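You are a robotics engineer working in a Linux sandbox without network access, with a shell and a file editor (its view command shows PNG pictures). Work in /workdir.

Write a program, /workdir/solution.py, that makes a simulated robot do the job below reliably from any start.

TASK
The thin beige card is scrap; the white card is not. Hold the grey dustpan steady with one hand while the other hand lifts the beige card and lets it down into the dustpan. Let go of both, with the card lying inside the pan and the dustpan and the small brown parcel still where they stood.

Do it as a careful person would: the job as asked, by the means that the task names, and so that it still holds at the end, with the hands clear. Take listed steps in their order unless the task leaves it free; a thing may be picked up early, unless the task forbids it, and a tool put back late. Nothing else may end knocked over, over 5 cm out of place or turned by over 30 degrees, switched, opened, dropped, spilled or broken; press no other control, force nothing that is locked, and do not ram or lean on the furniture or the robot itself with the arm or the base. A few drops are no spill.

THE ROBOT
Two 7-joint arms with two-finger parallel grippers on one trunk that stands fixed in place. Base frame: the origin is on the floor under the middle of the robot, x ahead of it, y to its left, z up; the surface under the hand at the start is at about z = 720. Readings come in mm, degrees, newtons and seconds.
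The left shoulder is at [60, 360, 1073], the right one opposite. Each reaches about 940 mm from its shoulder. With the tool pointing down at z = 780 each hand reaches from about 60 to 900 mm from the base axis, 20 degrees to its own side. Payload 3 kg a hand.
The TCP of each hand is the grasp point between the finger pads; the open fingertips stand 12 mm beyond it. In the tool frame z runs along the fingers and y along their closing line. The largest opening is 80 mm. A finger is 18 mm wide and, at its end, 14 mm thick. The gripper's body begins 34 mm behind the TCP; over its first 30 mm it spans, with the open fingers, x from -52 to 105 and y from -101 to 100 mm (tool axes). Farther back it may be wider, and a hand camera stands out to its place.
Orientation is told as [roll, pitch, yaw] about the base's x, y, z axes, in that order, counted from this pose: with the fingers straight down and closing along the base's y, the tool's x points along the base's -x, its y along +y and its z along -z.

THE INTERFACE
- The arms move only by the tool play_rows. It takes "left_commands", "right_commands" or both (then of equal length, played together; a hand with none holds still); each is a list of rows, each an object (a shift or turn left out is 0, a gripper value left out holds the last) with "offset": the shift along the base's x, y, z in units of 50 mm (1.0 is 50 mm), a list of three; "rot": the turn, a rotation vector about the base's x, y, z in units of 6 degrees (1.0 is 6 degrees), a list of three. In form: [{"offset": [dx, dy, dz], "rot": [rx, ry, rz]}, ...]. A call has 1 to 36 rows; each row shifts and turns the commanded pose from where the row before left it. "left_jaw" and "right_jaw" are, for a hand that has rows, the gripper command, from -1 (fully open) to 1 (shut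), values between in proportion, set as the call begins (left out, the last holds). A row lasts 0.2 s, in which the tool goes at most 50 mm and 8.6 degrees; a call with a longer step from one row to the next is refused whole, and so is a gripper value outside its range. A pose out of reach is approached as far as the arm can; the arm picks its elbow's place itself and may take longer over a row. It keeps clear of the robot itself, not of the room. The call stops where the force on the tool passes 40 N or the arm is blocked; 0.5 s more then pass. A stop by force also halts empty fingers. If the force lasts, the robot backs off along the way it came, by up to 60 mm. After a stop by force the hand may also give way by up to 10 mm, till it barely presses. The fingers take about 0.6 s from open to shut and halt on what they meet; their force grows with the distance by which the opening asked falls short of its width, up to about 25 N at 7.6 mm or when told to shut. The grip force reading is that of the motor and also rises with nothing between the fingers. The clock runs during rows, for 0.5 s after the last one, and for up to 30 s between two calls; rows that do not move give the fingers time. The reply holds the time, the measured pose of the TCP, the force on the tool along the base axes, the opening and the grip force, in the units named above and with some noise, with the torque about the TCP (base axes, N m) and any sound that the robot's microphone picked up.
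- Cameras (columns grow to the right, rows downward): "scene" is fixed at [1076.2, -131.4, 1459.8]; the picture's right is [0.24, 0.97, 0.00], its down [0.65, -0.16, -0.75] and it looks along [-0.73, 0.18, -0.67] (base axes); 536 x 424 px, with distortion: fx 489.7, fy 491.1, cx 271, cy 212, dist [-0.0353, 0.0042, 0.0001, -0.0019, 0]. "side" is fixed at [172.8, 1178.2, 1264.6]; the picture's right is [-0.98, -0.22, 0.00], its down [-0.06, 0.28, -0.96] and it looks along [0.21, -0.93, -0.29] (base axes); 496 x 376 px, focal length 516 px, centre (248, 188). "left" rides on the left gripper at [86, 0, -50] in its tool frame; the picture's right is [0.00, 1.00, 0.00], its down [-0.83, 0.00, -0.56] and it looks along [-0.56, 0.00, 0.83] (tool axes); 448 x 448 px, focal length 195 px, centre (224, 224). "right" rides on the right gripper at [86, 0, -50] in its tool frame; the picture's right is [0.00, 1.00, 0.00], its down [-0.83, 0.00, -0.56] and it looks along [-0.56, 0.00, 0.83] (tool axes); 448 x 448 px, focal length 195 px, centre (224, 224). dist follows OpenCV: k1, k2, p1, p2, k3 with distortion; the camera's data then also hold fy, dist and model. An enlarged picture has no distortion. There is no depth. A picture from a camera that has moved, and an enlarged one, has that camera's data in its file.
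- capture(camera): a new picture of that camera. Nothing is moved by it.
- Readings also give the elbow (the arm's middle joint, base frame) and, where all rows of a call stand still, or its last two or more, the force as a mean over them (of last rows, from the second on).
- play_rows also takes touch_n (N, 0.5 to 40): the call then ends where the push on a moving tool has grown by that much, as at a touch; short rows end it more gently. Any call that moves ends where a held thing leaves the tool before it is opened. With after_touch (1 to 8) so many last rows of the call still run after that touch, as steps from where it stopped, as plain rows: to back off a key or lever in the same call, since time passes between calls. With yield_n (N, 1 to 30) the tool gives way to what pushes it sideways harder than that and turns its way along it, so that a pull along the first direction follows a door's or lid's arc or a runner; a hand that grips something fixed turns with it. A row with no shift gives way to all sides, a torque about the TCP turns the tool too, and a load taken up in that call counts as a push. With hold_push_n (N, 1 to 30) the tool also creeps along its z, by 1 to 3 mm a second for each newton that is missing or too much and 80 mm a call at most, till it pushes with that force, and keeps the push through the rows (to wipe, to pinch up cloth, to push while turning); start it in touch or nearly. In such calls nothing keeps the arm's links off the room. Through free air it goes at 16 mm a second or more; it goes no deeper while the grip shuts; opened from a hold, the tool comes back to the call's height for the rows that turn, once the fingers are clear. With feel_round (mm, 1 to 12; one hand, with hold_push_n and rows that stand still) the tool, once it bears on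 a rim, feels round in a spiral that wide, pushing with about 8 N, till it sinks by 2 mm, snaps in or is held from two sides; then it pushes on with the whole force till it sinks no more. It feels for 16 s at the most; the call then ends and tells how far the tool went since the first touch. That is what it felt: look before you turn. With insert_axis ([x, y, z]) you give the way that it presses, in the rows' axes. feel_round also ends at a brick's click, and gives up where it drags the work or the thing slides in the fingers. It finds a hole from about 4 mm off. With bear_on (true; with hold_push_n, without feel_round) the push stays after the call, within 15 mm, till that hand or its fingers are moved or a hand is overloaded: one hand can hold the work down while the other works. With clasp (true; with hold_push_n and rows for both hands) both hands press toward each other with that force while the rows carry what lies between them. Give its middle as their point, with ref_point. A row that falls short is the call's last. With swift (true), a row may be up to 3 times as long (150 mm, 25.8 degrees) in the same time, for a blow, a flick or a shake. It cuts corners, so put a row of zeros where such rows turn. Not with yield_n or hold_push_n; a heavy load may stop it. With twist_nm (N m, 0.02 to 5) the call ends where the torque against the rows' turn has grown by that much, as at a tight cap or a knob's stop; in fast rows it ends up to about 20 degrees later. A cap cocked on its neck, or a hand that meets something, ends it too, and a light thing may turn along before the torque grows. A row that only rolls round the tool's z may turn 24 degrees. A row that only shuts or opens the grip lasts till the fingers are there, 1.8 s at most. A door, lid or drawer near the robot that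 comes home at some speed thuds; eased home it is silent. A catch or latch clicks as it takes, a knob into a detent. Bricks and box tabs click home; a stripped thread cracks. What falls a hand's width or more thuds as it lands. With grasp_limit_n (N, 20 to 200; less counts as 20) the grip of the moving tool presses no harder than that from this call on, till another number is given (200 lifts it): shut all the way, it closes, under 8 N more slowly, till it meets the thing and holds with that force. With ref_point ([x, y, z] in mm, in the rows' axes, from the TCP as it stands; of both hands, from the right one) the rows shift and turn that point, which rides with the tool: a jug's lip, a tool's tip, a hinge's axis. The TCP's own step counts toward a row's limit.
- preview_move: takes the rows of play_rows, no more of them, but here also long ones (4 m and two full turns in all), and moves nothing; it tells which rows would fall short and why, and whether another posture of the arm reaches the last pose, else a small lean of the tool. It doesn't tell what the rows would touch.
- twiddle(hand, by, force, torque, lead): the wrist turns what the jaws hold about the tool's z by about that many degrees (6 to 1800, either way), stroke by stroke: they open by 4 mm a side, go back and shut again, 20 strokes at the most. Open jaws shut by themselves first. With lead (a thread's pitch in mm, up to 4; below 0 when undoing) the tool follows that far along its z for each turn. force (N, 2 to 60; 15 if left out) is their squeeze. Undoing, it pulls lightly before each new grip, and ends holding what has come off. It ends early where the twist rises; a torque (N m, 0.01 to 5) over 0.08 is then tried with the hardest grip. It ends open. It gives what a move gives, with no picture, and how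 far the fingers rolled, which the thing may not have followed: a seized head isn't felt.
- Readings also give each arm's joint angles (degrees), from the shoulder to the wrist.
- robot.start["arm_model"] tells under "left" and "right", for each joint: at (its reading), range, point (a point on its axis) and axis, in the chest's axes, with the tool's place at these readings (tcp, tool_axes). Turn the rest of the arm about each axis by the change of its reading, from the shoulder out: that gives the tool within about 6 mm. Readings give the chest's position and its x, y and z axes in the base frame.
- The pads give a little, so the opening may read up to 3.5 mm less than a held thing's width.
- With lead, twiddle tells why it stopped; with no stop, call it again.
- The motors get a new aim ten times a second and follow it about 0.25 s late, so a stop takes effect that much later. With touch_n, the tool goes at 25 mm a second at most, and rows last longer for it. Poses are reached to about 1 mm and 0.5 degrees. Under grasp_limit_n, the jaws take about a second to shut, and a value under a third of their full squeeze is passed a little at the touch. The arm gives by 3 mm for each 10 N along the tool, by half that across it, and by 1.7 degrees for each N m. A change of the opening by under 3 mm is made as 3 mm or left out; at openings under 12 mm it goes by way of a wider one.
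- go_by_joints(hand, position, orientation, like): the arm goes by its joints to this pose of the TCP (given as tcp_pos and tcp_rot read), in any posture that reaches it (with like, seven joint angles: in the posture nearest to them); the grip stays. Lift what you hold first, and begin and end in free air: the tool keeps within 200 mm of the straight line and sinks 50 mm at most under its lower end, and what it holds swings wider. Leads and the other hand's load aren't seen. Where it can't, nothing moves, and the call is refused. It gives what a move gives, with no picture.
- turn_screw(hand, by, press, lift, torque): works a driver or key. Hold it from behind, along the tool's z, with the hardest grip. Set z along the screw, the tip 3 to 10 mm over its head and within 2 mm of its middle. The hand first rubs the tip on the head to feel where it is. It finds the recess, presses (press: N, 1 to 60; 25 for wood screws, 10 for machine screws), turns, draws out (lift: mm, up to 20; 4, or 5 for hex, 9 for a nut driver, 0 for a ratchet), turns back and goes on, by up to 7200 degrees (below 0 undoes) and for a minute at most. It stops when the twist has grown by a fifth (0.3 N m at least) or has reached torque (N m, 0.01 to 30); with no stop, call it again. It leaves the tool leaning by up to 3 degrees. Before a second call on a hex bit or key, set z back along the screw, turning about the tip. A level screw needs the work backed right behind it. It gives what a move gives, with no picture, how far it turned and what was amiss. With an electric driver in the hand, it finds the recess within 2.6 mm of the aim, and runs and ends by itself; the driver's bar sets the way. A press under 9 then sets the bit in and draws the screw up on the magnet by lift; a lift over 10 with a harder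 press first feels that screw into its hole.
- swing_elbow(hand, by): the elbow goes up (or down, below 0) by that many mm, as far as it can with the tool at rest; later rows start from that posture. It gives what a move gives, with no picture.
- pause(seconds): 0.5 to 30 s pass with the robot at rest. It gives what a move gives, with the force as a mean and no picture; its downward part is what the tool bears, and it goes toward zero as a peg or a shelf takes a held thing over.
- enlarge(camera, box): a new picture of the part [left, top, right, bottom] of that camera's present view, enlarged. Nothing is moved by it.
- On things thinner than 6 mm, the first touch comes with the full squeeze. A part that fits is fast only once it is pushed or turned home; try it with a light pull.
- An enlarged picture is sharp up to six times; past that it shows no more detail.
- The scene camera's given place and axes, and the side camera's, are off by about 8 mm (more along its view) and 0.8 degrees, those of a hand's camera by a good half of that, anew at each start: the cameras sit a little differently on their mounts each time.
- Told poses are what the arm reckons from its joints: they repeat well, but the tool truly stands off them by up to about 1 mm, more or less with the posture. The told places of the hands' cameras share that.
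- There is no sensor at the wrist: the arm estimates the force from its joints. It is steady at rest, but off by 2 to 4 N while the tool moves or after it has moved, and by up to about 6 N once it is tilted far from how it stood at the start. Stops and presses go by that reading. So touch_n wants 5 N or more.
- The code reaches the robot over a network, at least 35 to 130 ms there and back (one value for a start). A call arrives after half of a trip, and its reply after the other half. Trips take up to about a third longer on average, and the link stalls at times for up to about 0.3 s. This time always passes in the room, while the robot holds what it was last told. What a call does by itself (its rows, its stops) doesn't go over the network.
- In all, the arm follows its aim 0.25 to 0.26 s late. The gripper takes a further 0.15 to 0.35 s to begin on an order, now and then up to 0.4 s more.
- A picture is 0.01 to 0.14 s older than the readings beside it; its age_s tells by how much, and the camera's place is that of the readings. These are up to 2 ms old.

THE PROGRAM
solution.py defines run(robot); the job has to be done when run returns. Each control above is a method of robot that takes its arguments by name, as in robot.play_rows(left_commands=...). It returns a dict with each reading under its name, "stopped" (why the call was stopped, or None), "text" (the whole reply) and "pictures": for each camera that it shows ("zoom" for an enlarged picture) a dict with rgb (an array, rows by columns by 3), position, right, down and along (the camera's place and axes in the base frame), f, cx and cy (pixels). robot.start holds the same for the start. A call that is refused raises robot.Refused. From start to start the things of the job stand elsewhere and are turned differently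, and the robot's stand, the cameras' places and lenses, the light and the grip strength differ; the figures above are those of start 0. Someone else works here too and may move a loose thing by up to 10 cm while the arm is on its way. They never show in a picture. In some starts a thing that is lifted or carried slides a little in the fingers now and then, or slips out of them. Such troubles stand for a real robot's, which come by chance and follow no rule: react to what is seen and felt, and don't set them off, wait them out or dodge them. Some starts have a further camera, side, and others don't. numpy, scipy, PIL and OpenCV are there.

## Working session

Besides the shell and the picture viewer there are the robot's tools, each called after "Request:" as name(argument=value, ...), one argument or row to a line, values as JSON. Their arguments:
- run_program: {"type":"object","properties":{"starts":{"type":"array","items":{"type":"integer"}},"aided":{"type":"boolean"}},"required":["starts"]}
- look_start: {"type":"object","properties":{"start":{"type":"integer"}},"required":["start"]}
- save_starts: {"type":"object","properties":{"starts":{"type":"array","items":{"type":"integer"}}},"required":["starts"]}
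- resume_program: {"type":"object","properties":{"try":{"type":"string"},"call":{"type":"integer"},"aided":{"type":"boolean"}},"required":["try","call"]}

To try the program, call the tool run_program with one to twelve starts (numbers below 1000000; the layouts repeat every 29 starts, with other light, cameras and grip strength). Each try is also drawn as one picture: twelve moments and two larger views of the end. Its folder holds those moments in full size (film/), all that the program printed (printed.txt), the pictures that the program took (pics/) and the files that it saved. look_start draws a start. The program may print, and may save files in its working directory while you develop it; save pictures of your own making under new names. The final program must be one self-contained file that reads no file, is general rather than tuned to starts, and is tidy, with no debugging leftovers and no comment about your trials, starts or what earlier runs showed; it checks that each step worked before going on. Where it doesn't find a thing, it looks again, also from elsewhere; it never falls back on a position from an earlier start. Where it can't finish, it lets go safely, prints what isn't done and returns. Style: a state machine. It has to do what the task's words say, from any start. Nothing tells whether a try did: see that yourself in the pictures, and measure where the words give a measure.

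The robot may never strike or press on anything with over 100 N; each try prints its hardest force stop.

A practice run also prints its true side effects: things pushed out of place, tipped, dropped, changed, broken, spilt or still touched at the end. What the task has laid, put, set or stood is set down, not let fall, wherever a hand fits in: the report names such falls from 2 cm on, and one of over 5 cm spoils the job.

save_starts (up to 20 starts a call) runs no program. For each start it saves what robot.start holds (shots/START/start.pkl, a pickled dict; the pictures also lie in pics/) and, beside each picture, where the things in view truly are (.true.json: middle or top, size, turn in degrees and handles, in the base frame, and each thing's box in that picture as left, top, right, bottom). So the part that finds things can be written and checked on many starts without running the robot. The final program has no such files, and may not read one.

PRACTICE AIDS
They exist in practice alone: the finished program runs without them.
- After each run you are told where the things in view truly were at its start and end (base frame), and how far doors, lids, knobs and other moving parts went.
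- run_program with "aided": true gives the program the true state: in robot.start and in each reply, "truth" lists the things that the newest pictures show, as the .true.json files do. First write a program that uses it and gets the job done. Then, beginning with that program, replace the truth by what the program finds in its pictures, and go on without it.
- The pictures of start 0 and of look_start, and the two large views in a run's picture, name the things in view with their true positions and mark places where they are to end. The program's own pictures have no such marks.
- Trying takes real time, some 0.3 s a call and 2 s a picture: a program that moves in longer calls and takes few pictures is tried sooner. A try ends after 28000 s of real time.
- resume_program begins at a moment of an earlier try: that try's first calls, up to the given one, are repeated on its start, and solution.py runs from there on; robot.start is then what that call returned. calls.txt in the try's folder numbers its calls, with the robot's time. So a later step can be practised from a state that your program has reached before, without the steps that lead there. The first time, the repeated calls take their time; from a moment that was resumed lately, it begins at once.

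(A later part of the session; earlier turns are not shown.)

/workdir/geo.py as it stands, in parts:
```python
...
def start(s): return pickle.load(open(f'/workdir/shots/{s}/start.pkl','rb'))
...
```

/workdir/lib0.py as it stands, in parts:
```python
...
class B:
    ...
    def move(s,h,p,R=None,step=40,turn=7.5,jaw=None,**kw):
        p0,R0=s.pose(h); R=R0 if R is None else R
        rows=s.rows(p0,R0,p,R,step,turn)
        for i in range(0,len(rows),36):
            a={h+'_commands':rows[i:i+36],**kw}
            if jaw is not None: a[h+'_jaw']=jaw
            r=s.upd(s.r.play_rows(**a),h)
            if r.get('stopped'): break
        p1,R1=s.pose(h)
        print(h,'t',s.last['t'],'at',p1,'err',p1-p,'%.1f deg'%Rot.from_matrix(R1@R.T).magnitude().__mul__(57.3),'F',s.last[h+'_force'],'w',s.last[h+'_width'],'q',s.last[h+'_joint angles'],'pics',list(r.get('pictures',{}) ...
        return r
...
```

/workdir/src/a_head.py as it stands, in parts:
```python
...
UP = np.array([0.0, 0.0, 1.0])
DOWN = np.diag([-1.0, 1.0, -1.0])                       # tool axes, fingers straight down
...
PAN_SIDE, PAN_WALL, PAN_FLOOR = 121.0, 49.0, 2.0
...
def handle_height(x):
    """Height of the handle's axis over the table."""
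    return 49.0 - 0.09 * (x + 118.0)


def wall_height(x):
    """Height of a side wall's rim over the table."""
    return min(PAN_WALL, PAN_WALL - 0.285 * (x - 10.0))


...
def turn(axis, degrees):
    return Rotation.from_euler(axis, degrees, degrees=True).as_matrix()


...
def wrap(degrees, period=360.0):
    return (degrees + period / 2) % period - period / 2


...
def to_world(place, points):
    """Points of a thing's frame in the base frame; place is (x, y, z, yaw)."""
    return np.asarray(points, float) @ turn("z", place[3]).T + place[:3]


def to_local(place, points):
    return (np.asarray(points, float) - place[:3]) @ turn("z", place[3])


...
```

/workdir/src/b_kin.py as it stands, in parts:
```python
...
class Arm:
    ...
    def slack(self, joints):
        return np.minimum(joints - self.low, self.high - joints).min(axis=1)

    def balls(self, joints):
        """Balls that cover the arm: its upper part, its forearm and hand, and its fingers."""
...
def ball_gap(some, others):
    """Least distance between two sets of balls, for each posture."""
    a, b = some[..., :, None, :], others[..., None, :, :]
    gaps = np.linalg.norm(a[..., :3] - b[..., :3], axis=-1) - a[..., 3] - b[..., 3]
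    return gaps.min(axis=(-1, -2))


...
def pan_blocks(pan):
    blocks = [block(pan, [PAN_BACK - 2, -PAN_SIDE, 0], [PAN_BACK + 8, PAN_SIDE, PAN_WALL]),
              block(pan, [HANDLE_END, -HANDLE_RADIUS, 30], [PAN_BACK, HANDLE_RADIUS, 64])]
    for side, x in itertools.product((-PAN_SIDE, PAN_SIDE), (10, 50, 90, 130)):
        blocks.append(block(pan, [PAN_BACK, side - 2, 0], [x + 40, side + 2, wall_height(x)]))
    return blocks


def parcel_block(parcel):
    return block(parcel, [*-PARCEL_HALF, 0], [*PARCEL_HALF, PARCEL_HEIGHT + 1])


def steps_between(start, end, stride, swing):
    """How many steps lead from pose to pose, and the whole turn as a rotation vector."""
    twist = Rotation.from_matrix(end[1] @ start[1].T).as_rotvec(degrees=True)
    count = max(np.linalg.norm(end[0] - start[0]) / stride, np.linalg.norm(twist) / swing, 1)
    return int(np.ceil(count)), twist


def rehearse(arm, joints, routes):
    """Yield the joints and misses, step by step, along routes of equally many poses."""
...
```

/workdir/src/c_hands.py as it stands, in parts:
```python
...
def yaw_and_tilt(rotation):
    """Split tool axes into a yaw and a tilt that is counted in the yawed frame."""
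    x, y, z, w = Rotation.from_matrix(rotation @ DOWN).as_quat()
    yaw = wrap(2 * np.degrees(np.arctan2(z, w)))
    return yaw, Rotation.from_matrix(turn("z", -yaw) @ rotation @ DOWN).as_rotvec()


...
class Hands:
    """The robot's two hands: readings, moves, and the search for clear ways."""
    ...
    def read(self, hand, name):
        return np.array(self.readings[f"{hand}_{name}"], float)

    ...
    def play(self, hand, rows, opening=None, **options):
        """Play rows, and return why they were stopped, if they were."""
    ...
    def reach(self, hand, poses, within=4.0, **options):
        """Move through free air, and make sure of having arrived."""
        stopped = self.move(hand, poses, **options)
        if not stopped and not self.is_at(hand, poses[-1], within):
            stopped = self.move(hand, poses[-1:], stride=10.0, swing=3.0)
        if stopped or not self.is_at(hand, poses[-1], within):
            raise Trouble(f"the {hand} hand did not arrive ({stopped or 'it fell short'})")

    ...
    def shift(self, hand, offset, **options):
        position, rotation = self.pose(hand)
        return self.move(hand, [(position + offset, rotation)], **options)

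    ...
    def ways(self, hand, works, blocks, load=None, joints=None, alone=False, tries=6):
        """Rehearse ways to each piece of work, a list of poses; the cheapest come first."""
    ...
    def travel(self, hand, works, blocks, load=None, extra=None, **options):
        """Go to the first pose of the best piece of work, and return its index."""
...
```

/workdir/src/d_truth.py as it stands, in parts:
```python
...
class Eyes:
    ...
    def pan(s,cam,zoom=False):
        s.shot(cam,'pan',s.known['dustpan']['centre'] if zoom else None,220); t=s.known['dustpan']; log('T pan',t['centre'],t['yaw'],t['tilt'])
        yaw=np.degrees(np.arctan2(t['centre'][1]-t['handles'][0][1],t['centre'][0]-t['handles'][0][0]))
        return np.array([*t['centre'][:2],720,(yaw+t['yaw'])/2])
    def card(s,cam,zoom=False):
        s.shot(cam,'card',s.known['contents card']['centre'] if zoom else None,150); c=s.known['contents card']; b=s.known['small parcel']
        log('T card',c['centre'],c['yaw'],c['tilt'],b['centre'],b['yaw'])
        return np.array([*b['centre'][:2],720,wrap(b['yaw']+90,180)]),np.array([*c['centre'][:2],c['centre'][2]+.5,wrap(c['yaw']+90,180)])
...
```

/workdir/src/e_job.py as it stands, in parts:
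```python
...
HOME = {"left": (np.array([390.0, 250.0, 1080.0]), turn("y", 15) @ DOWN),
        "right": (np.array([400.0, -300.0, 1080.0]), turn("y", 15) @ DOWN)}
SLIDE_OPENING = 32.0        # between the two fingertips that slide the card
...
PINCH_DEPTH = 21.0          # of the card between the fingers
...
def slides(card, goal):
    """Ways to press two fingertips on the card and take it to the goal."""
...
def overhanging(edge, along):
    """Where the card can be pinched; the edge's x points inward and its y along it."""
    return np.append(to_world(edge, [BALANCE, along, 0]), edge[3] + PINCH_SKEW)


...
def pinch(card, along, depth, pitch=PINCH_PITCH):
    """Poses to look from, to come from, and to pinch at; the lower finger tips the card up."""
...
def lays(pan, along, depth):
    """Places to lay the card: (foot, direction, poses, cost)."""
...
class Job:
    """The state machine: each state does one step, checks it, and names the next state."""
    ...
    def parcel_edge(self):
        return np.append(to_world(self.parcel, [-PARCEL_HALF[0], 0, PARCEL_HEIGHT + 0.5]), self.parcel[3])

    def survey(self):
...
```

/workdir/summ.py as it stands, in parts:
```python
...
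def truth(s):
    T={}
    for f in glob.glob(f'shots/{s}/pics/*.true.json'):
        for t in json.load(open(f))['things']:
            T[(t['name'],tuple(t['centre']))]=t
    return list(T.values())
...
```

View /workdir/viz/s9b.png

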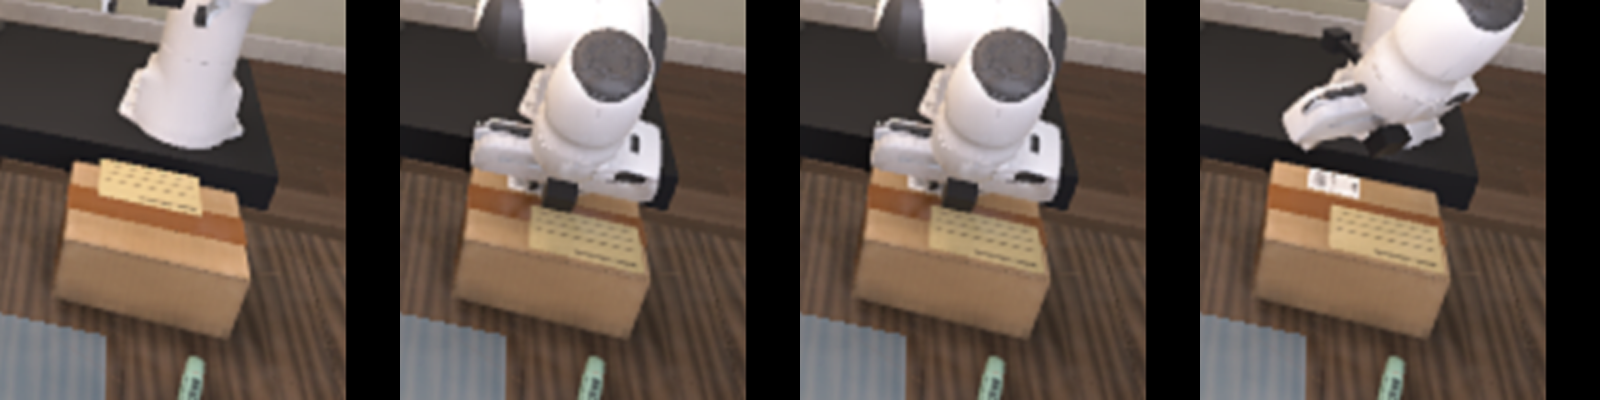

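```bash
cd /workdir && cat plan_test2.py; cat summ.py | head -30; cat geo.py; nproc; python3 -c "
import pickle
s=pickle.load(open('shots/7/start.pkl','rb')); print(s['arm_model']['right']['range']); print(s['arm_model']['left']['range'])
"; cat runs/005_start7/printed.txt | tail -3; cat runs/005_start7/calls.txt
```

```text
exec(open('src/a_head.py').read()+open('src/b_kin.py').read())
from geo import start
from summ import truth
import time,sys
np.set_printoptions(precision=0,suppress=True,linewidth=200)
O=np.zeros(4)
def lay_spots(pan,psi):
    h=heading(psi); s=heading(psi+90); out=[]
    for x in range(-20,126,10):
        for y in range(-100,101,10):
            E=to_world(pan,[x,y,PAN_FLOOR])
            m=min(floor_margin(pan,[E+60*s,E-60*s,E-75*h+60*s,E-75*h-60*s]),floor_margin(pan,[E-160*h+30*s,E-160*h-30*s],front=250))
            if m>=15: out.append((m,x,y,E))
    return out
def run(s):
    st=start(s); T=truth(s); t=[t for t in T if t['name']=='dustpan'][0]; pan=np.array([*t['centre'][:2],720,t['yaw']])
    c=[t for t in T if t['name']=='contents card' and t['centre'][2]>760][0]['centre']; parcel=np.array([c[0]+50,c[1]+6,720,0])
    L,R=Arm(st,'left'),Arm(st,'right')
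    def end(arm,q,routes):
        worst=0;sl=99
        for q,m in rehearse(arm,q,routes): worst=np.maximum(worst,m); sl=np.minimum(sl,arm.slack(q))
        return q,worst,arm.slack(q)
    ql=end(L,L.zero,[[(np.array([380,250,1080.]),turn('y',15)@DOWN)]])[0][0]
    qr=end(R,R.zero,[[(np.array([400,-300,1080.]),turn('y',15)@DOWN)]])[0][0]
    pp=(np.array([parcel[0]-75-22,parcel[1]-50,838]),aimed(35,15))
    qp,w,sl=end(L,ql,[[(pp[0]+[0,-130,100],aimed(45,45)),(pp[0]+[-10,-60,20],pp[1]),pp]])
    H=[];routes=[]
    cand=[(('H',x,al,be,side),[x,0,handle_height(x)],turn('x',be)@turn('y',-al)@turn('z',side)) for x,al,be,side in itertools.product([-95,-118,-138],[-15,0,15,30],[-20,-10,0,10,20],[0,180]) if not(al>15 and x>-130) and not(al>0 and x>-100)]
    cand+=[(('W',x,y,al,side),[x,y,22],turn('y',-al)@turn('z',side)) for x,y,al,side in itertools.product([85,105],[-121,121],[-45,-30],[0,180])]
    for tag,pl,Rl in cand:
        yaw=wrap(pan[3]+tag[-1]-30)+30
        Rr=turn('z',pan[3])@Rl@DOWN; p=to_world(pan,pl)
        H.append(tag); routes.append([(p*[1,1,0]+[100,0,900],turn('z',yaw/2)@DOWN),(p+UP*40,Rr),(p,Rr)])
    qh,wh,sh=end(R,qr,routes)
    bh=np.concatenate(R.balls(qh),1); tr,fo,fi=R.balls(qh)
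    envh=block_gap(fo,pan_blocks(pan)+[block(O,[230,-2000,0],[2000,2000,720])]); selfh=ball_gap(tr,fo[:,7:])
    gp=ball_gap(bh,np.concatenate(L.balls(qp),1))
    Ls=[];routes=[]
    for psi in range(-90,271,15):
        sp=lay_spots(pan,psi)
        if not sp: continue
        pick={max(sp,key=lambda a:a[0])[1:3]:0}
        for d in range(0,360,90): pick[max(sp,key=lambda a:min(a[0],22)*3+a[3]@heading(d))[1:3]]=0
        for x,y in pick:
            E=to_world(pan,[x,y,PAN_FLOOR]); h=heading(psi); Rr=aimed(psi,70)
            Ls.append((psi,x,y)); routes.append([(pp[0]+[0,-130,60],pp[1]),(np.array([500,50,920.]),aimed((35+psi)/2,70)),(E-23*h+UP*150,Rr),(E-45*h+UP*31,Rr)])
    qL,wL,sL=end(L,qp[0],routes); bL=np.concatenate(L.balls(qL),1)
    G=np.array([ball_gap(b[None],bL) for b in bh])
    okh=(wh<8)&(envh>3)&(selfh>10); okl=(wL<8)
    S=np.minimum(G,gp[:,None]); S[~okh]=-999; S[:,~okl]=-999
    out=''
    print([(Ls[j],int(wL[j])) for j in range(len(Ls)) if wL[j]<60])
    for k in range(len(H)):
        if H[k][0]=='W' and H[k][4]==0:
            g=np.where(okl,G[k],-999); j=g.argmax(); a,b=bh[k][:,None],bL[j][None]; D=np.linalg.norm(a[...,:3]-b[...,:3],axis=-1)-a[...,3]-b[...,3]
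            print(H[k],int(wh[k]),int(envh[k]),int(selfh[k]),Ls[j],int(g[j]),np.array(np.unravel_index(D.argmin(),D.shape))-17)
    for name,f in(('flat',lambda h:h[0]=='H' and h[3]==0),('roll',lambda h:h[0]=='H'),('wall',lambda h:h[0]=='W')):
        v=[k for k,h in enumerate(H) if f(h)]; v=v[S[v].max(1).argmax()]; j=S[v].argmax()
        out+=f' | {H[v][1:]} {Ls[j]} gap {S[v,j]:.0f} sl {sh[v]:.0f},{sL[j]:.0f}'.replace(', ',',')
    print(s,int(pan[3]),'ps %.0f'%sl[0],okl.sum(),out)
for s in [10,21]: run(s)
import json,glob,pickle,sys
def truth(s):
    T={}
    for f in glob.glob(f'shots/{s}/pics/*.true.json'):
        for t in json.load(open(f))['things']:
            T[(t['name'],tuple(t['centre']))]=t
    return list(T.values())
if __name__=='__main__':
  for s in sorted(int(p.split('/')[1]) for p in glob.glob('shots/*')):
    T=truth(s)
    d=pickle.load(open(f'shots/{s}/start.pkl','rb'))
    g=lambda n:[t for t in T if t['name']==n]
    p=g('dustpan')[0]; b=g('small parcel')[0]; c=[t for t in g('contents card') if t['centre'][2]>760]
    print(s,'pan',p['centre'],p['yaw'],p['handles'][0],'| box',b['centre'],b['yaw'],'| card',[(t['centre'],t['yaw']) for t in c], len(d['pictures']))
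import numpy as np,cv2,pickle,json
def project(p,P):
    P=np.asarray(P,float); d=P-np.asarray(p['position'])
    z=d@np.asarray(p['along']); x=d@np.asarray(p['right'])/z; y=d@np.asarray(p['down'])/z
    if 'dist' in p and p['dist'] is not None:
        k1,k2,p1,p2,k3=p['dist']; r=x*x+y*y; g=1+k1*r+k2*r*r+k3*r**3
        x,y=x*g+2*p1*x*y+p2*(r+2*x*x),y*g+p1*(r+2*y*y)+2*p2*x*y
    return np.stack([p['f']*x+p['cx'],p.get('fy',p['f'])*y+p['cy']],-1),z
def ortho(p,z,xr,yr,res=1.0):
    xs=np.arange(xr[1],xr[0],-res); ys=np.arange(yr[1],yr[0],-res)
    X,Y=np.meshgrid(xs,ys,indexing='ij')
    uv,d=project(p,np.stack([X,Y,np.full_like(X,z)],-1))
    uv[d<10]=-100
    return cv2.remap(p['rgb'],(uv[...,0]-.5).astype('f4'),(uv[...,1]-.5).astype('f4'),cv2.INTER_CUBIC)
def grid(im,xr,yr,res,step=100):
    im=im.copy()
    for x in range(int(np.ceil(xr[0]/step))*step,int(xr[1]),step):
        r=int((xr[1]-x)/res); cv2.line(im,(0,r),(im.shape[1],r),(0,255,255),1); cv2.putText(im,str(x),(2,r-2),0,.4,(0,255,255),1)
    for y in range(int(np.ceil(yr[0]/step))*step,int(yr[1]),step):
        c=int((yr[1]-y)/res); cv2.line(im,(c,0),(c,im.shape[0]),(0,255,255),1); cv2.putText(im,str(y),(c+2,12),0,.4,(0,255,255),1)
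    return im
def start(s): return pickle.load(open(f'/workdir/shots/{s}/start.pkl','rb'))
def loadpic(f):
    p=json.load(open(f[:-4]+'.json')); p['rgb']=cv2.imread(f)[:,:,::-1].copy()
    for k in('position','right','down','along'): p[k]=np.array(p[k])
    return p
2
[[-164.0, 164.0], [-99.0, 99.0], [-164.0, 164.0], [6.0, 174.0], [-164.0, 164.0], [-33.0, 179.0], [-209.0, 119.0]]
[[-164.0, 164.0], [-99.0, 99.0], [-164.0, 164.0], [6.0, 174.0], [-164.0, 164.0], [-33.0, 179.0], [-209.0, 119.0]]
  File "solution.py", line 311, in reach
    raise Trouble(f"the {hand} hand did not arrive ({stopped or 'it fell short'})")
<run_path>.Trouble: the right hand did not arrive (it fell short)
1 2.7 s play_rows
2 4.0 s play_rows
3 6.6 s play_rows
4 9.2 s play_rows
5 9.2 s capture
6 9.3 s enlarge
7 9.4 s capture
8 9.4 s enlarge
9 19.9 s play_rows
10 21.8 s play_rows
11 21.9 s capture
12 23.4 s play_rows
13 24.4 s play_rows
```

```bash
cd /workdir && cat > plan3.py <<'EOF'
import sys,time
src=''.join(open(f'src/{n}.py').read() for n in ('a_head','b_kin','c_hands','e_job'))
exec(src)
def log(*a): pass
from geo import start
from summ import truth
np.set_printoptions(precision=0,suppress=True,linewidth=200)
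def holds(pan):
    found = []
    for x, lean, roll, side in itertools.product((-80,-105, -135), (-30,-15, 0, 15, 28), (-12, 0, 12),(0, 180)):
        if lean <= 0 or x < -120:
            found.append(([x, 0, handle_height(x)], turn("x", roll) @ turn("y", -lean), side,('H',x,lean,roll,side)))
    for x,y,lean,side in itertools.product((25,65,100),(-PAN_SIDE, PAN_SIDE),(-45,-25,0,25,45),(0,180)):
        found.append(([x, y, max(wall_height(x)-6,22)], turn("y", -lean), side, ('W',x,y,lean,side)))
    for point, lean, side, tag in found:
        position, rotation = to_world(pan, point), turn("z", pan[3]) @ lean @ turn("z", side) @ DOWN
        yield [(position + UP * 55, rotation), (position, rotation)], tag
class R: pass
def go(s):
    r=R(); r.start=start(s); H=Hands(r); T=truth(s)
    t=[t for t in T if t['name']=='dustpan'][0]; pan=np.array([*t['centre'][:2],720,t['yaw']])
    c=[t for t in T if t['name']=='contents card' and t['centre'][2]>760][0]['centre']; parcel=np.array([c[0]+50,c[1]+6,720,0])
    for h in H.arms:
        for q,m in rehearse(H.arms[h],H.arms[h].zero,[[HOME[h]]]): pass
        H.readings[h+'_joint angles']=q[0]
    blocks=pan_blocks(pan)+[parcel_block(parcel)]
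    edge=np.append(to_world(parcel,[-75,0,100.5]),0)
    goal=overhanging(edge,-35)
    taking=H.ways('left',[pinch(goal,10,PINCH_DEPTH)],blocks,alone=True,tries=40)[0]
    L=list(lays(pan,10,PINCH_DEPTH))
    laying=[w for w in H.ways('left',[o[2] for o in L],blocks,joints=taking.postures[0],alone=True) if w.cost<1e4]
    lc=np.array([w.cost%100+L[w.index][3] for w in laying])
    lb=H.balls('left',np.array([w.postures[-1] for w in laying])); tb=H.balls('left',taking.postures)
    O=list(holds(pan)); res=[]
    for w in H.ways('right',[o[0] for o in O],blocks,alone=True,tries=8):
        b=H.balls('right',w.postures[-1:]); g=np.minimum(ball_gap(b,lb),ball_gap(b,tb).min())
        e=lc+150*np.maximum(0,1-g/80)**2; j=e.argmin()
        res.append((w.cost+e[j],O[w.index][1],w.cost,H.arms['right'].slack(w.postures[-1:])[0],g[j],wrap(L[laying[j].index][1]),lc[j]))
    res.sort(key=lambda a:a[0]); out=f'{s} pan {pan[[0,1,3]]} take {taking.cost:.0f}'
    for k in 'HW':
        a=[a for a in res if a[1][0]==k][0]
        out+=f' | {a[1][1:]} c{a[2]:.0f} sl{a[3]:.0f} gap{a[4]:.0f} dir{a[5]:.0f} lc{a[6]:.0f}'.replace(', ',',').replace('.0,',',')
    print(out,flush=True)
for s in map(int,sys.argv[1:]): go(s)
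EOF
export OMP_NUM_THREADS=1; time (python3 plan3.py 0 6 7 8 11 14 15 16 17 23 28 10 21 > /tmp/a.txt & python3 plan3.py 1 2 3 4 5 9 12 13 18 19 20 22 24 25 26 27 > /tmp/b.txt; wait); cat /tmp/a.txt /tmp/b.txt
```

```text
0 pan [ 449. -194.    2.] take 1 | (-135,0,-12,0) c3 sl12 gap82 dir-88 lc3 | (25,121,25,0) c8 sl3 gap14 dir-148 lc4
6 pan [ 501. -227.  -12.] take 1 | (-135,15,-12,0) c2 sl6 gap77 dir-102 lc4 | (25,121,25,180) c3 sl48 gap-3 dir-162 lc5
7 pan [ 441. -291.   -4.] take 1 | (-135,28,-12,180) c16 sl9 gap64 dir-94 lc5 | (100,-121,-25,180) c2 sl16 gap-4 dir86 lc11
8 pan [ 458. -187.    7.] take 1 | (-135,0,-12,0) c2 sl13 gap87 dir-83 lc3 | (25,121,25,0) c8 sl7 gap10 dir-173 lc2
11 pan [ 460. -252.    5.] take 1 | (-135,0,-12,0) c9 sl6 gap84 dir-85 lc3 | (25,121,25,0) c5 sl4 gap15 dir-160 lc3
14 pan [ 498. -228.  -10.] take 1 | (-135,15,-12,0) c3 sl5 gap85 dir-100 lc4 | (25,121,25,0) c5 sl7 gap-7 dir-175 lc19
15 pan [ 436. -229.  -10.] take 1 | (-135,0,-12,0) c5 sl10 gap75 dir-160 lc4 | (100,-121,-45,0) c4 sl56 gap35 dir80 lc5
16 pan [ 485. -246.   -2.] take 1 | (-135,15,-12,0) c4 sl6 gap90 dir-92 lc3 | (100,-121,0,180) c2 sl36 gap4 dir178 lc23
17 pan [ 519. -254.    1.] take 1 | (-135,15,-12,0) c1 sl10 gap94 dir-89 lc4 | (100,-121,0,180) c4 sl30 gap-18 dir-89 lc4
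23 pan [ 488. -191.   -3.] take 1 | (-135,15,-12,0) c2 sl7 gap100 dir-93 lc3 | (25,121,25,180) c3 sl48 gap3 dir-153 lc4
28 pan [ 451. -257.   -2.] take 1 | (-135,15,12,0) c12 sl8 gap83 dir-92 lc3 | (25,121,25,180) c3 sl40 gap-1 dir-152 lc4
10 pan [ 467. -266.  -85.] take 1 | (-135,28,12,0) c2 sl20 gap-2 dir5 lc9 | (100,-121,-45,0) c4 sl22 gap30 dir5 lc7
21 pan [ 410. -252.  -94.] take 1 | (-135,28,12,0) c2 sl25 gap10 dir-4 lc5 | (100,121,-45,0) c4 sl44 gap43 dir71 lc3
1 pan [ 431. -284.   79.] take 1 | (-135,15,12,0) c1 sl22 gap75 dir-101 lc1 | (25,121,25,180) c9 sl13 gap23 dir-86 lc2
2 pan [ 458. -358.  100.] take 1 | (-135,15,-12,0) c1 sl29 gap78 dir-80 lc1 | (100,121,-45,0) c5 sl19 gap31 dir-110 lc4
3 pan [ 468. -354.  106.] take 1 | (-135,15,0,0) c1 sl38 gap77 dir-74 lc1 | (100,121,-45,0) c5 sl17 gap33 dir-89 lc3
4 pan [ 409. -331.   82.] take 1 | (-135,28,0,0) c2 sl22 gap87 dir-98 lc1 | (100,121,-45,0) c3 sl27 gap27 dir-113 lc3
5 pan [ 384. -327.   73.] take 1 | (-135,15,12,0) c2 sl15 gap74 dir-107 lc1 | (100,121,-45,0) c4 sl30 gap25 dir-122 lc4
9 pan [ 380. -388.  111.] take 3 | (-135,15,-12,0) c1 sl18 gap78 dir-69 lc2 | (25,-121,25,180) c3 sl34 gap-24 dir-69 lc2
12 pan [ 496. -272.   86.] take 1 | (-135,15,0,0) c1 sl30 gap77 dir-94 lc1 | (25,121,25,180) c4 sl20 gap21 dir-94 lc1
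13 pan [ 449. -281.  102.] take 1 | (-135,15,0,0) c1 sl30 gap77 dir-78 lc1 | (100,121,-25,0) c1 sl17 gap20 dir-93 lc3
18 pan [ 453. -165.   83.] take 1 | (-135,28,0,0) c2 sl24 gap87 dir-97 lc1 | (25,121,25,180) c3 sl25 gap15 dir-97 lc2
19 pan [ 459. -363.   88.] take 1 | (-135,15,0,0) c1 sl30 gap77 dir-92 lc1 | (100,121,-45,0) c4 sl26 gap25 dir-122 lc4
20 pan [ 435. -314.   98.] take 1 | (-135,15,-12,0) c2 sl26 gap78 dir-82 lc1 | (100,121,-45,0) c4 sl22 gap43 dir-97 lc4
22 pan [ 394. -401.   76.] take 3 | (-135,15,0,0) c1 sl19 gap75 dir-104 lc2 | (100,121,-25,0) c3 sl13 gap13 dir-134 lc5
24 pan [ 385. -291.   71.] take 1 | (-135,15,12,0) c4 sl12 gap73 dir-109 lc1 | (100,121,-45,0) c4 sl36 gap23 dir-124 lc3
25 pan [ 473. -267.   85.] take 1 | (-135,15,0,0) c1 sl26 gap77 dir-95 lc1 | (25,121,25,180) c4 sl17 gap23 dir-80 lc2
26 pan [ 430. -335.   80.] take 1 | (-135,28,0,0) c2 sl25 gap87 dir-100 lc1 | (100,121,-45,0) c3 sl31 gap19 dir-100 lc2
27 pan [ 374. -364.   68.] take 1 | (-135,15,12,0) c2 sl14 gap73 dir-112 lc1 | (100,121,-45,0) c3 sl28 gap15 dir-127 lc4
real	1m16.965s
user	2m6.008s
sys	0m4.733s
```

```bash
cd /workdir && ls runs; grep -l -i preview e1.py e2.py lib0.py runs/*/printed.txt runs/*/calls.txt runs/*/log.txt 2>/dev/null | head; grep -h -i -A3 "short\|preview" runs/00[1-3]*/printed.txt runs/00[1-3]*/log.txt 2>/dev/null | cut -c1-400 | head -30; grep -n -i -A8 "def prev" lib0.py e1.py e2.py | head -40
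```

```text
003_start0
004_start1
004_start10
004_start12
004_start15
004_start18
004_start2
004_start21
004_start5
004_start6
004_start9
005_start10
005_start7
005_start9
```

```bash
cd /workdir && cat > src/x_prev.py <<'EOF'

def rows_of(last,poses,stride,swing):
    rows=[]
    for pose in poses:
        count, twist = steps_between(last, pose, stride, swing)
        rows += [{"offset": ((pose[0] - last[0]) / count / 50).tolist(),"rot": (twist / count / 6).tolist()}] * count
        last = pose
    return rows
def run(robot):
    j=Job(robot); j.survey(); H=j.hands
    O=[o for o in holds(j.pan)]
    W=H.ways('right',[o[0] for o in O],j.blocks(),tries=16)
    import time
    for n,w in enumerate(W[:22]):
        t=time.time()
        r=robot.preview_move(right_commands=rows_of(H.pose('right'),w.vias+w.work,120,30))
        log(w.index,to_local(j.pan,w.work[1][0]),yaw_and_tilt(w.work[1][1]),round(w.cost,1),w.postures[-1],round(time.time()-t,1))
        log('   ',{k:v for k,v in r.items()} if n<1 else r['text'])
    # drag experiments
    goal=overhanging(j.parcel_edge(),-35)
    for press in (1.5,2.5):
        works=slides(j.card,goal)
        work=works[H.travel('left',works,j.blocks(),opening=SLIDE_OPENING)]
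        H.reach('left',[(work[1][0]+UP*6,work[1][1])],stride=15.)
        j.eyes.card('left')
        log('pre',H.read('left','force'))
        log('touch',H.shift('left',-UP*12,stride=2.,touch_n=5.),H.pose('left')[0]-work[1][0],H.read('left','force'))
        z=H.pose('left')[0][2]
        H.play('left',[{'offset':[0,0,-press/50]}]+[{'offset':[0,0,0]}]*3)
        log('pressed',H.pose('left')[0]-work[1][0],H.read('left','force'),H.read('left','moment'))
        rows=rows_of(work[1],[work[2]],4,3)
        H.play('left',rows[:len(rows)//2]); log('half',H.pose('left')[0]-work[2][0],H.read('left','force'))
        H.play('left',rows[len(rows)//2:]); log('slid',H.pose('left')[0]-work[2][0],H.read('left','force'))
        H.reach('left',work[3:],stride=10.)
        j.parcel,j.card=j.eyes.card('left'); log('goal',goal,j.card)
        goal=np.array([*j.parcel[:2]+[20,20],820.5,0])
EOF
cat src/a_head.py src/b_kin.py src/c_hands.py src/d_truth.py src/e_job.py src/x_prev.py > solution.py
```

```text
(no output)
```

Request:
run_program(
  starts=[7],
  aided=true,
)

```text
start 7: the program ran to its end; ended at 39 s after 48 calls; force stops 2, the hardest at 40 N; side effects: none; picture: runs/006_start7/film.png
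truly, at the start (base frame, mm): dustpan middle [441.0, -291.0, 752.0], turned -4.0 degrees; contents card middle [400.0, 194.0, 820.0], turned -90.0 degrees; small parcel middle [450.0, 200.0, 770.0], turned -90.0 degrees; sponge middle [610.0, -60.0, 736.0]; polythene sleeve middle [660.0, 100.0, 720.0], its own corners [[561.0, 165.0, 720.0], [569.0, 25.0, 720.0], [759.0, 35.0, 720.0], [751.0, 175.0, 720.0]], 100% lying open
truly, at the end (base frame, mm): dustpan middle [441.0, -291.0, 752.0], turned -4.0 degrees; contents card middle [466.0, 211.0, 820.0], turned -89.0 degrees; small parcel middle [443.0, 203.0, 770.0], turned -88.0 degrees; red-ink marker pen middle [635.0, 248.0, 730.0], turned 168.0 degrees; marker cap middle [687.0, 237.0, 731.0], turned 168.0 degrees; polythene sleeve middle [660.0, 100.0, 720.0], its own corners [[561.0, 165.0, 720.0], [569.0, 25.0, 720.0], [759.0, 35.0, 720.0], [751.0, 175.0, 720.0]], 100% lying open; contents card middle [660.0, 350.0, 720.0], turned -104.0 degrees; sponge middle [610.0, -60.0, 736.0]; ink pad middle [625.0, 490.0, 726.0], turned -90.0 degrees; ink pad lid middle [697.0, 490.0, 732.0], turned to 170.0 degrees (shut 0.0, open 175.0); rubber stamp middle [615.0, 600.0, 759.0], turned -82.0 degrees
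truly, parts that move: ink pad lid turns from 0 (shut) to 175 (open) degrees: 170 at the start, 170 to 170 on the way, 170 at the end
```

```bash
cd /workdir && cut -c1-420 runs/006_start7/log.txt | sed 's/np.float64//g'
```

```text
way left 0 0.2 [-26.  -34.   36.9 141.2  20.6  83.5  -2. ]
way right 0 0.1 [  1.6 -27.1   6.5 142.1   4.8  79.8   5.5]
T pan [441.0, -291.0, 752.0] -4.0 0
T card [400.0, 194.0, 820.0] -90.0 0 [450.0, 200.0, 770.0] -90.0
1 [-105.     0.    47.8] ((174.47520859627753), array([ 0.2, -0.3,  0. ])) 1.8 [  32.4   12.3  -14.1  162.    -5.1   24.6 -151.3] 3.2
    {'stopped': None, 'text': 'every row is in reach', 'every row is in reach': '', 'truth': [{'name': 'dustpan', 'centre': [441.0, -291.0, 752.0], 'size': [343.0, 245.0, 64.0], 'yaw': -4.0, 'tilt': 0, 'foot_top_z': [720.0, 784.0], 'handles': [[323.0, -283.0, 769.0]]}, {'name': 'contents card', 'centre': [400.0, 194.0, 820.0], 'size': [120.0, 75.0, 1.0], 'yaw': -90.0, 'tilt': 0, 'foot_top_z': [820.0, 821.0]}, {'name'
0 [-105.     0.    47.8] ((-5.524791403722446), array([-0.2,  0.3, -0. ])) 2.2 [  1.9  12.4  11.9 161.4 -20.7  26.1  39.7] 1.0
    every row is in reach
3 [-105.     0.    47.8] ((176.06073774857612), array([ 0. , -0.3,  0. ])) 3.5 [  21.9   11.3   -4.8  164.1   18.9   19.7 -177.6] 0.3
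    every row is in reach
2 [-105.     0.    47.8] ((-3.9392622514238553), array([-0. ,  0.3,  0. ])) 3.7 [  4.4  11.3   9.7 164.5   8.5  18.8   9.7] 0.2
    every row is in reach
4 [-105.     0.    47.8] ((-2.3537330991252645), array([0.2, 0.3, 0. ])) 3.7 [  4.1  11.6  10.4 163.4  41.5  21.  -24. ] 0.2
    every row is in reach
12 [-135.    -0.    50.5] ((-5.524791403722446), array([-0.2,  0.3, -0. ])) 6.2 [ -1.5   9.7  16.5 166.1 -21.7  24.3  42.1] 0.2
    every row is in reach
6 [-105.     0.    47.8] ((-3.9392622514238553), array([-0.2, -0. ,  0. ])) 6.3 [ 23.8  11.7 -13.6 165.5 -55.6  10.8  69.6] 0.2
    every row is in reach
5 [-105.     0.    47.8] ((177.6462669008747), array([-0.2, -0.3,  0. ])) 6.5 [ 129.2  -20.4 -130.3  165.7  -11.4   15.8 -167.2] 0.2
    every row is in reach
10 [-105.     0.    47.8] ((-3.9392622514238553), array([0.2, 0. , 0. ])) 8.6 [-39.1  24.4  58.4 166.1  68.2 -10.1 -48.2] 0.2
    every row is in reach
7 [-105.     0.    47.8] ((176.06073774857612), array([0.2, 0. , 0. ])) 9.1 [  21.2   11.6  -11.3  165.3  -56.8   11.2 -109.5] 0.3
    every row is in reach
8 [-105.     0.    47.8] ((-3.9392622514238553), array([0., 0., 0.])) 9.5 [-94.8 -23.6 132.1 162.8  87.1  17.3 -43.2] 0.9
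    every row is in reach
9 [-105.     0.    47.8] ((176.06073774857612), array([0., 0., 0.])) 9.9 [ 122.3  -25.2 -129.3  162.8  -88.1   19.2  -97.9] 1.5
    right hand would fall short: row 9 (row 9: joint 3, 7 at its end (1 is at the shoulder); short by 8.0 mm and 0.0 degrees; another posture of the arm reaches the last pose)
14 [-135.    -0.    50.5] ((-3.9392622514238553), array([-0. ,  0.3,  0. ])) 9.9 [-13.6   9.5  26.6 169.6   0.6  16.3  16.6] 0.3
    every row is in reach
16 [-135.    -0.    50.5] ((-2.3537330991252645), array([0.2, 0.3, 0. ])) 10.2 [-16.2  10.   31.4 168.7  39.5  17.1 -21.5] 0.2
    every row is in reach
11 [-105.     0.    47.8] ((176.06073774857612), array([-0.2, -0. ,  0. ])) 11.3 [ 106.   -37.6 -126.3  162.5  -96.3   18.5 -104.3] 1.1
    right hand would fall short: row 8 (row 8: joint 4, 7 at its end (1 is at the shoulder); short by 53.0 mm and 0.0 degrees; another posture of the arm reaches the last pose)
20 [-135.    -0.    50.5] ((-3.9392622514238553), array([0., 0., 0.])) 12.7 [-52.9 -62.7 110.6 168.5 104.5  59.2 -36.4] 1.3
    every row is in reach
26 [-135.    -0.    50.5] ((-3.9392622514238553), array([ 0. , -0.3,  0. ])) 12.9 [-64.6 -38.6 121.9 166.8 129.6  23.6 -61.8] 1.0
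    every row is in reach
18 [-135.    -0.    50.5] ((-3.9392622514238553), array([-0.2, -0. ,  0. ])) 13.0 [ 113.1  -31.7 -112.1  165.9  -88.3   41.1   89.6] 0.2
    every row is in reach
33 [-135.    -0.    50.5] ((176.06073774857612), array([-0. ,  0.5,  0. ])) 13.4 [   4.4    9.    12.1  167.7 -153.5   25.5   -7. ] 0.3
    every row is in reach
19 [-135.    -0.    50.5] ((176.06073774857612), array([0.2, 0. , 0. ])) 14.3 [ 113.6  -30.9 -112.4  165.9  -88.    40.4  -90.5] 1.8
    every row is in reach
31 [-135.    -0.    50.5] ((179.06297161050367), array([ 0.2,  0.5, -0. ])) 14.6 [-65.3 -44.8 130.4 159.3 159.6   7.4  94.5] 0.3
    every row is in reach
27 [-135.    -0.    50.5] ((176.06073774857612), array([-0. ,  0.3,  0. ])) 19.3 [  19.4   12.9   -6.1  159.5 -154.8    7.3   -7.9] 0.3
    every row is in reach
way left 1 0.6 [-31.9  -8.9  58.9 152.5  30.7  43.9  36.7]
T card [477.0, 194.0, 820.0] -90.0 0 [450.0, 200.0, 770.0] -90.0
pre [0.6 0.  0.6]
touch stopped in row 6 (left hand): the force on the tool passed its limit at 40 N (the readings are from after the stop); the commanded pose is now the measured one [ 0.6  1.  -1.1] [-0.3 -0.5  2.9]
pressed [ 0.3  0.2 -1.4] [-1.2 -0.2  7.7] [ 0.1 -0.  -0.1]
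half [ 9.7 11.8 -1.2] [1.1 1.7 3.6]
slid [ 2.5  3.4 -1.2] [-1.4 -0.2  3.9]
T card [471.0, 191.0, 820.0] -89.0 0 [445.0, 197.0, 770.0] -89.0
goal [385.  165.  820.5  35. ] [471.  191.  820.5   1. ]
way left 1 0.4 [-34.    9.5  51.1 138.1  -3.7  50.4  20.4]
T card [471.0, 191.0, 820.0] -89.0 0 [445.0, 197.0, 770.0] -89.0
pre [-0.8  1.   0.7]
touch stopped in row 5 (left hand): the force on the tool changed by as much as was asked; the commanded pose now lies on the row's line, as far along as the tool got [ 0.3 -0.6  0.2] [ 0.9 -1.2  0.4]
pressed [ 0.9 -0.6 -0.4] [ 0.  -0.7  5.2] [0.1 0.  0. ]
half [  3.7 -16.5  -0.6] [ 1.  -3.5  6.9]
slid [-0.2 -1.2 -0.6] [ 1.  -4.1  6.1]
T card [466.0, 211.0, 820.0] -89.0 0 [443.0, 203.0, 770.0] -88.0
goal [465.  217.  820.5   0. ] [466.  211.  820.5   1. ]
```

```bash
cd /workdir && cat > src/x_prev.py <<'EOF'

def rows_of(last,poses,stride,swing):
    rows=[]
    for pose in poses:
        count, twist = steps_between(last, pose, stride, swing)
        rows += [{"offset": ((pose[0] - last[0]) / count / 50).tolist(),"rot": (twist / count / 6).tolist()}] * count
        last = pose
    return rows
Z=[{'offset':[0,0,0]}]
def run(robot):
    j=Job(robot); j.survey(); H=j.hands
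    tests=[('p',0.0,4),('p',0.6,4),('p',1.2,4),('h',2.,4),('h',3.,4),('h',4.,4),('p',0.6,1.5),('p',0.6,9)]
    for n,(kind,val,stride) in enumerate(tests):
        for _ in range(3):
            goal=np.array([*j.parcel[:2]+([20,25] if j.card[0]<j.parcel[0] else [-40,-30]),820.5,0 if j.card[0]<j.parcel[0] else 30])
            works=slides(j.card,goal)
            work=works[H.travel('left',works,j.blocks(),opening=SLIDE_OPENING)]
            H.reach('left',[(work[1][0]+UP*10,work[1][1])],stride=15.)
            H.reach('left',[(work[1][0]+UP*2.5,work[1][1])],stride=2.)
            old=j.card; j.parcel,j.card=j.eyes.card('left')
            if np.linalg.norm(old-j.card)<3: break
            H.shift('left',UP*50)
        H.play('left',Z*2); f0=H.read('left','force')[2]; tr=[]
        for k in range(16):
            st=H.play('left',[{'offset':[0,0,-.4/50]}]+Z*2)
            f=H.read('left','force')[2]-f0; tr.append((H.pose('left')[0][2]-work[1][0][2],f))
            if f>1.5 or st: break
        log('TEST',kind,val,stride,st,'f0',f0,' '.join(f'{a:.1f}/{b:.1f}' for a,b in tr))
        opt={}
        if kind=='p': H.play('left',[{'offset':[0,0,-val/50]}]+Z*2)
        else: opt=dict(hold_push_n=val); H.play('left',Z*5,**opt)
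        tr=[(H.pose('left')[0][2]-work[1][0][2],H.read('left','force'))]
        rows=rows_of(work[1],[work[2]],stride,3); m=-(-len(rows)//3)
        for k in range(0,len(rows),m):
            st=H.play('left',rows[k:k+m],**opt); tr.append((H.pose('left')[0][2]-work[1][0][2],H.read('left','force')))
        log('  ',st,' '.join(f'{a:.1f}/{b}' for a,b in tr))
        H.reach('left',work[3:],stride=10.)
        p0,c0=j.parcel,j.card
        j.parcel,j.card=j.eyes.card('left'); log('   RES want',goal-c0,'got',j.card-c0,'parcel',j.parcel-p0)
EOF
cat src/a_head.py src/b_kin.py src/c_hands.py src/d_truth.py src/e_job.py src/x_prev.py > solution.py
```

```text
(no output)
```

Request:
run_program(
  starts=[7,10],
  aided=true,
)

```text
start 7: the program ran to its end; ended at 198 s after 154 calls; force stops 0; side effects: none; picture: runs/007_start7/film.png
truly, at the start (base frame, mm): dustpan middle [441.0, -291.0, 752.0], turned -4.0 degrees; contents card middle [400.0, 194.0, 820.0], turned -90.0 degrees; small parcel middle [450.0, 200.0, 770.0], turned -90.0 degrees; sponge middle [610.0, -60.0, 736.0]; polythene sleeve middle [660.0, 100.0, 720.0], its own corners [[561.0, 165.0, 720.0], [569.0, 25.0, 720.0], [759.0, 35.0, 720.0], [751.0, 175.0, 720.0]], 100% lying open
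truly, at the end (base frame, mm): dustpan middle [441.0, -291.0, 752.0], turned -4.0 degrees; contents card middle [443.0, 200.0, 820.0], turned -80.0 degrees; small parcel middle [453.0, 201.0, 770.0], turned -90.0 degrees; red-ink marker pen middle [635.0, 248.0, 730.0], turned 168.0 degrees; marker cap middle [687.0, 237.0, 731.0], turned 168.0 degrees; contents card middle [660.0, 350.0, 720.0], turned -104.0 degrees; polythene sleeve middle [660.0, 100.0, 720.0], its own corners [[561.0, 165.0, 720.0], [569.0, 25.0, 720.0], [759.0, 35.0, 720.0], [751.0, 175.0, 720.0]], 100% lying open; ink pad middle [625.0, 490.0, 726.0], turned -90.0 degrees; sponge middle [610.0, -60.0, 736.0]; ink pad lid middle [697.0, 490.0, 732.0], turned to 170.0 degrees (shut 0.0, open 175.0); rubber stamp middle [615.0, 600.0, 759.0], turned -82.0 degrees
truly, parts that move: ink pad lid turns from 0 (shut) to 175 (open) degrees: 170 at the start, 170 to 170 on the way, 170 at the end

start 10: the program ran to its end; ended at 182 s after 143 calls; force stops 0; side effects: none; picture: runs/007_start10/film.png
truly, at the start (base frame, mm): dustpan middle [467.0, -266.0, 752.0], turned -85.0 degrees; contents card middle [400.0, 294.0, 820.0], turned -90.0 degrees; sponge middle [610.0, 40.0, 736.0]; small parcel middle [450.0, 300.0, 770.0], turned -90.0 degrees; polythene sleeve middle [660.0, 200.0, 720.0], its own corners [[562.0, 265.0, 720.0], [569.0, 125.0, 720.0], [759.0, 135.0, 720.0], [751.0, 275.0, 720.0]], 100% lying open; red-ink marker pen middle [635.0, 348.0, 730.0], turned 168.0 degrees; marker cap middle [687.0, 337.0, 731.0], turned 168.0 degrees
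truly, at the end (base frame, mm): dustpan middle [467.0, -266.0, 752.0], turned -85.0 degrees; contents card middle [475.0, 325.0, 820.0], turned -88.0 degrees; small parcel middle [489.0, 325.0, 770.0], turned -95.0 degrees; red-ink marker pen middle [635.0, 348.0, 730.0], turned 168.0 degrees; marker cap middle [687.0, 337.0, 731.0], turned 168.0 degrees; contents card middle [660.0, 450.0, 720.0], turned -104.0 degrees; polythene sleeve middle [660.0, 200.0, 720.0], its own corners [[562.0, 265.0, 720.0], [569.0, 125.0, 720.0], [759.0, 135.0, 720.0], [751.0, 275.0, 720.0]], 100% lying open; ink pad middle [625.0, 590.0, 726.0], turned -90.0 degrees; sponge middle [610.0, 40.0, 736.0]; ink pad lid middle [697.0, 590.0, 732.0], turned to 170.0 degrees (shut 0.0, open 175.0); rubber stamp middle [615.0, 700.0, 759.0], turned -82.0 degrees
truly, parts that move: ink pad lid turns from 0 (shut) to 175 (open) degrees: 170 at the start, 170 to 170 on the way, 170 at the end
```

```bash
cd /workdir && for s in 7 10; do grep -v "^T \|^way" runs/007_start$s/log.txt | cut -c1-260 | sed 's/np.float64//g; s/  */ /g'; done
```

```text
TEST p 0.0 4 None f0 0.8 2.3/0.0 1.2/-0.3 1.3/-0.4 0.6/-0.2 0.6/0.9 0.6/1.0 -0.4/3.6
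 None -0.2/[-0.3 -1.1 3.5] -0.0/[ 1.9 -0.4 4.2] -0.1/[1.4 0.7 4.5] -0.3/[ 0.2 -0.3 2.6]
 RES want [-58. -33. 0. 30.] got [-31. -14. 0. 7.] parcel [-1. 0. 0. 0.]
TEST p 0.6 4 None f0 1.9 2.0/0.0 1.0/0.2 1.0/0.2 1.0/0.2 0.5/1.7
 None -0.4/[-0.8 -0.5 5.9] -0.3/[-2.2 -1.5 5.2] -0.5/[-1.8 -1.7 5. ] -0.2/[-0.7 -1.5 5.2]
 RES want [32. 36. 0. -7.] got [21. 21. 0. -3.] parcel [1. 0. 0. 0.]
TEST p 1.2 4 None f0 0.6 1.7/0.1 1.7/0.1 1.7/0.2 0.5/0.4 0.5/0.4 0.2/2.8
 None -0.2/[-0.3 -0.7 5.2] -0.0/[1.4 0.9 4.2] -0.1/[1.9 1.2 4.8] -0.4/[1.4 2.2 4.3]
 RES want [-48. -40. 0. 26.] got [-26. -19. 0. 6.] parcel [0. 0. 0. 0.]
TEST h 2.0 4 None f0 1.1 2.5/0.1 1.5/0.2 1.5/0.2 0.9/-0.1 0.9/-0.1 0.2/1.1 0.2/1.2 -0.0/2.5
 None 0.5/[0.5 0. 2.6] -0.3/[-1.3 -1.5 4.8] -0.0/[-2.6 -1.8 4.4] -0.3/[-3. -0.9 4.1]
 RES want [ 38. 34. 0. -10.] got [23. 17. 0. -4.] parcel [0. 0. 0. 0.]
TEST h 3.0 4 None f0 1.5 1.7/0.1 1.7/0.2 1.5/-0.3 1.5/-0.3 0.8/-0.1 0.8/0.0 0.3/1.2 0.3/1.3 -0.1/1.9
 None -0.1/[-0.2 -0.8 3.5] 0.7/[-0.1 -0.4 -0.3] 0.7/[0.1 1. 0.2] 0.1/[1.1 1.2 2. ]
 RES want [-45. -38. 0. 24.] got [-12. -7. 0. 2.] parcel [0. 0. 0. 0.]
TEST h 4.0 4 None f0 1.4 2.3/-0.1 1.0/0.4 1.0/0.5 0.4/3.4
 None 0.4/[0.9 0. 5.3] -0.1/[-1.4 -1.2 4. ] -0.6/[-1.4 -1.9 7.3] -0.4/[-1.8 -0.8 6.4]
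 RES want [27. 24. 0. -8.] got [16. 13. 0. -3.] parcel [1. 1. 0. 0.]
TEST p 0.6 1.5 None f0 1.9 2.7/-0.1 1.6/-0.1 1.6/-0.1 1.6/-0.1 0.7/-0.4 0.7/-0.6 0.4/6.0
 None -0.3/[-0.1 0.3 6.1] -0.3/[1.5 1.4 4.9] -0.3/[1.6 1.7 4.3] -0.4/[0.9 1.5 4.3]
 RES want [-48. -43. 0. 25.] got [-35. -27. 0. 8.] parcel [ 0. -1. 0. 0.]
TEST p 0.6 9 None f0 1.0 2.7/0.1 1.6/0.0 1.6/0.1 1.6/-0.1 0.9/0.8 0.9/0.7 0.4/2.4
 None 0.4/[0.8 0.5 3.4] 0.1/[-0.8 -0.4 4. ] -0.6/[-1.1 0. 1.9] -0.1/[-0.4 -0.2 0.7]
 RES want [ 47. 38. 0. -13.] got [19. 13. 0. -3.] parcel [2. 1. 0. 0.]
TEST p 0.0 4 None f0 2.3 1.5/0.2 1.5/0.2 1.5/0.0 0.8/0.2 0.8/0.0 0.6/2.3
 None 0.6/[ 0.3 -3.6 7.8] 0.3/[-0.8 -2.2 4.5] 0.2/[ 2.9 -0.3 1.2] 0.3/[ 1.9 -2. 1. ]
 RES want [70. 31. 0. 0.] got [12. 4. 0. -1.] parcel [1. 0. 0. 0.]
TEST p 0.6 4 None f0 1.7 2.3/0.6 2.3/0.7 2.3/0.7 1.4/0.5 1.4/0.6 0.5/2.0
 None 0.5/[ 1.5 -1.6 3. ] 0.3/[ 0. -1.8 3.2] 0.2/[ 1.1 -1.4 1.9] 0.4/[1.9 1.2 0.7]
 RES want [59. 27. 0. 1.] got [12. 5. 0. 0.] parcel [1. 1. 0. 0.]
TEST p 1.2 4 None f0 2.0 2.2/0.1 2.2/0.0 1.1/0.3 1.1/0.2 0.6/0.1 0.6/3.3
 None 0.1/[-1.2 -1.8 6. ] -0.0/[ 0.9 -2.1 4.3] -0.0/[ 1.1 -2.7 6.5] 0.1/[-2.1 -3.3 5.9]
 RES want [48. 23. 0. 1.] got [31. 15. 0. 0.] parcel [4. 2. 0. 0.]
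TEST h 2.0 4 None f0 1.3 2.2/0.2 0.9/1.5 1.0/1.4 1.0/1.3 0.6/5.3
 None 1.6/[ 2. -0.9 1.8] 1.6/[ 1.5 -0.6 0.5] 0.8/[ 1.6 -2.2 3.7] 0.8/[ 0.9 -1.6 0.9]
 RES want [21. 10. 0. 1.] got [1. 0. 0. 0.] parcel [0. 0. 0. 0.]
TEST h 3.0 4 None f0 0.7 1.6/0.0 1.6/0.0 1.1/0.1 1.1/0.2 0.9/4.9
 None 0.9/[ 3.5 -1.3 4.7] 1.2/[ 1.5 -0.7 -0.3] 0.9/[ 2.1 -1.5 2.1] 0.8/[ 1.5 -0.6 2.2]
 RES want [-40. -45. 0. 31.] got [-4. -5. 0. 1.] parcel [ 0. -1. 0. 0.]
TEST h 4.0 4 None f0 1.2 3.4/-0.1 2.5/0.5 2.5/0.7 2.5/0.5 1.2/0.6 1.2/0.7 0.6/1.5
 None 0.1/[ 1.3 -1.4 3.1] -0.1/[-1.5 -1.7 6. ] 0.2/[-0.4 -2.4 5.5] -0.0/[ 0.1 -2.2 4.2]
 RES want [24. 14. 0. 0.] got [19. 10. 0. 0.] parcel [4. 2. 0. 0.]
TEST p 0.6 1.5 None f0 1.4 2.3/0.0 1.3/-1.1 1.3/-1.0 1.3/-0.9 0.8/1.0 0.8/2.8
 None 0.5/[ 1.5 -0.6 3.2] -0.0/[1.8 0.1 4. ] 0.2/[ 1.2 -0.1 3.4] 0.1/[ 4.2 -0.3 3.5]
 RES want [-51. -49. 0. 30.] got [-34. -26. 0. 7.] parcel [-1. 0. 0. 0.]
TEST p 0.6 9 None f0 2.2 2.4/-0.2 1.4/-0.5 1.4/-0.7 0.9/-0.6 0.9/-0.9 -0.1/1.6
 None -0.3/[ 0.7 -1.1 5.7] 0.2/[-0.7 -1.9 5.4] -0.0/[ 1.9 -2.2 6.3] -0.3/[-0.6 -0.7 5.7]
 RES want [42. 32. 0. -7.] got [38. 28. 0. -5.] parcel [30. 21. 0. -5.]
```

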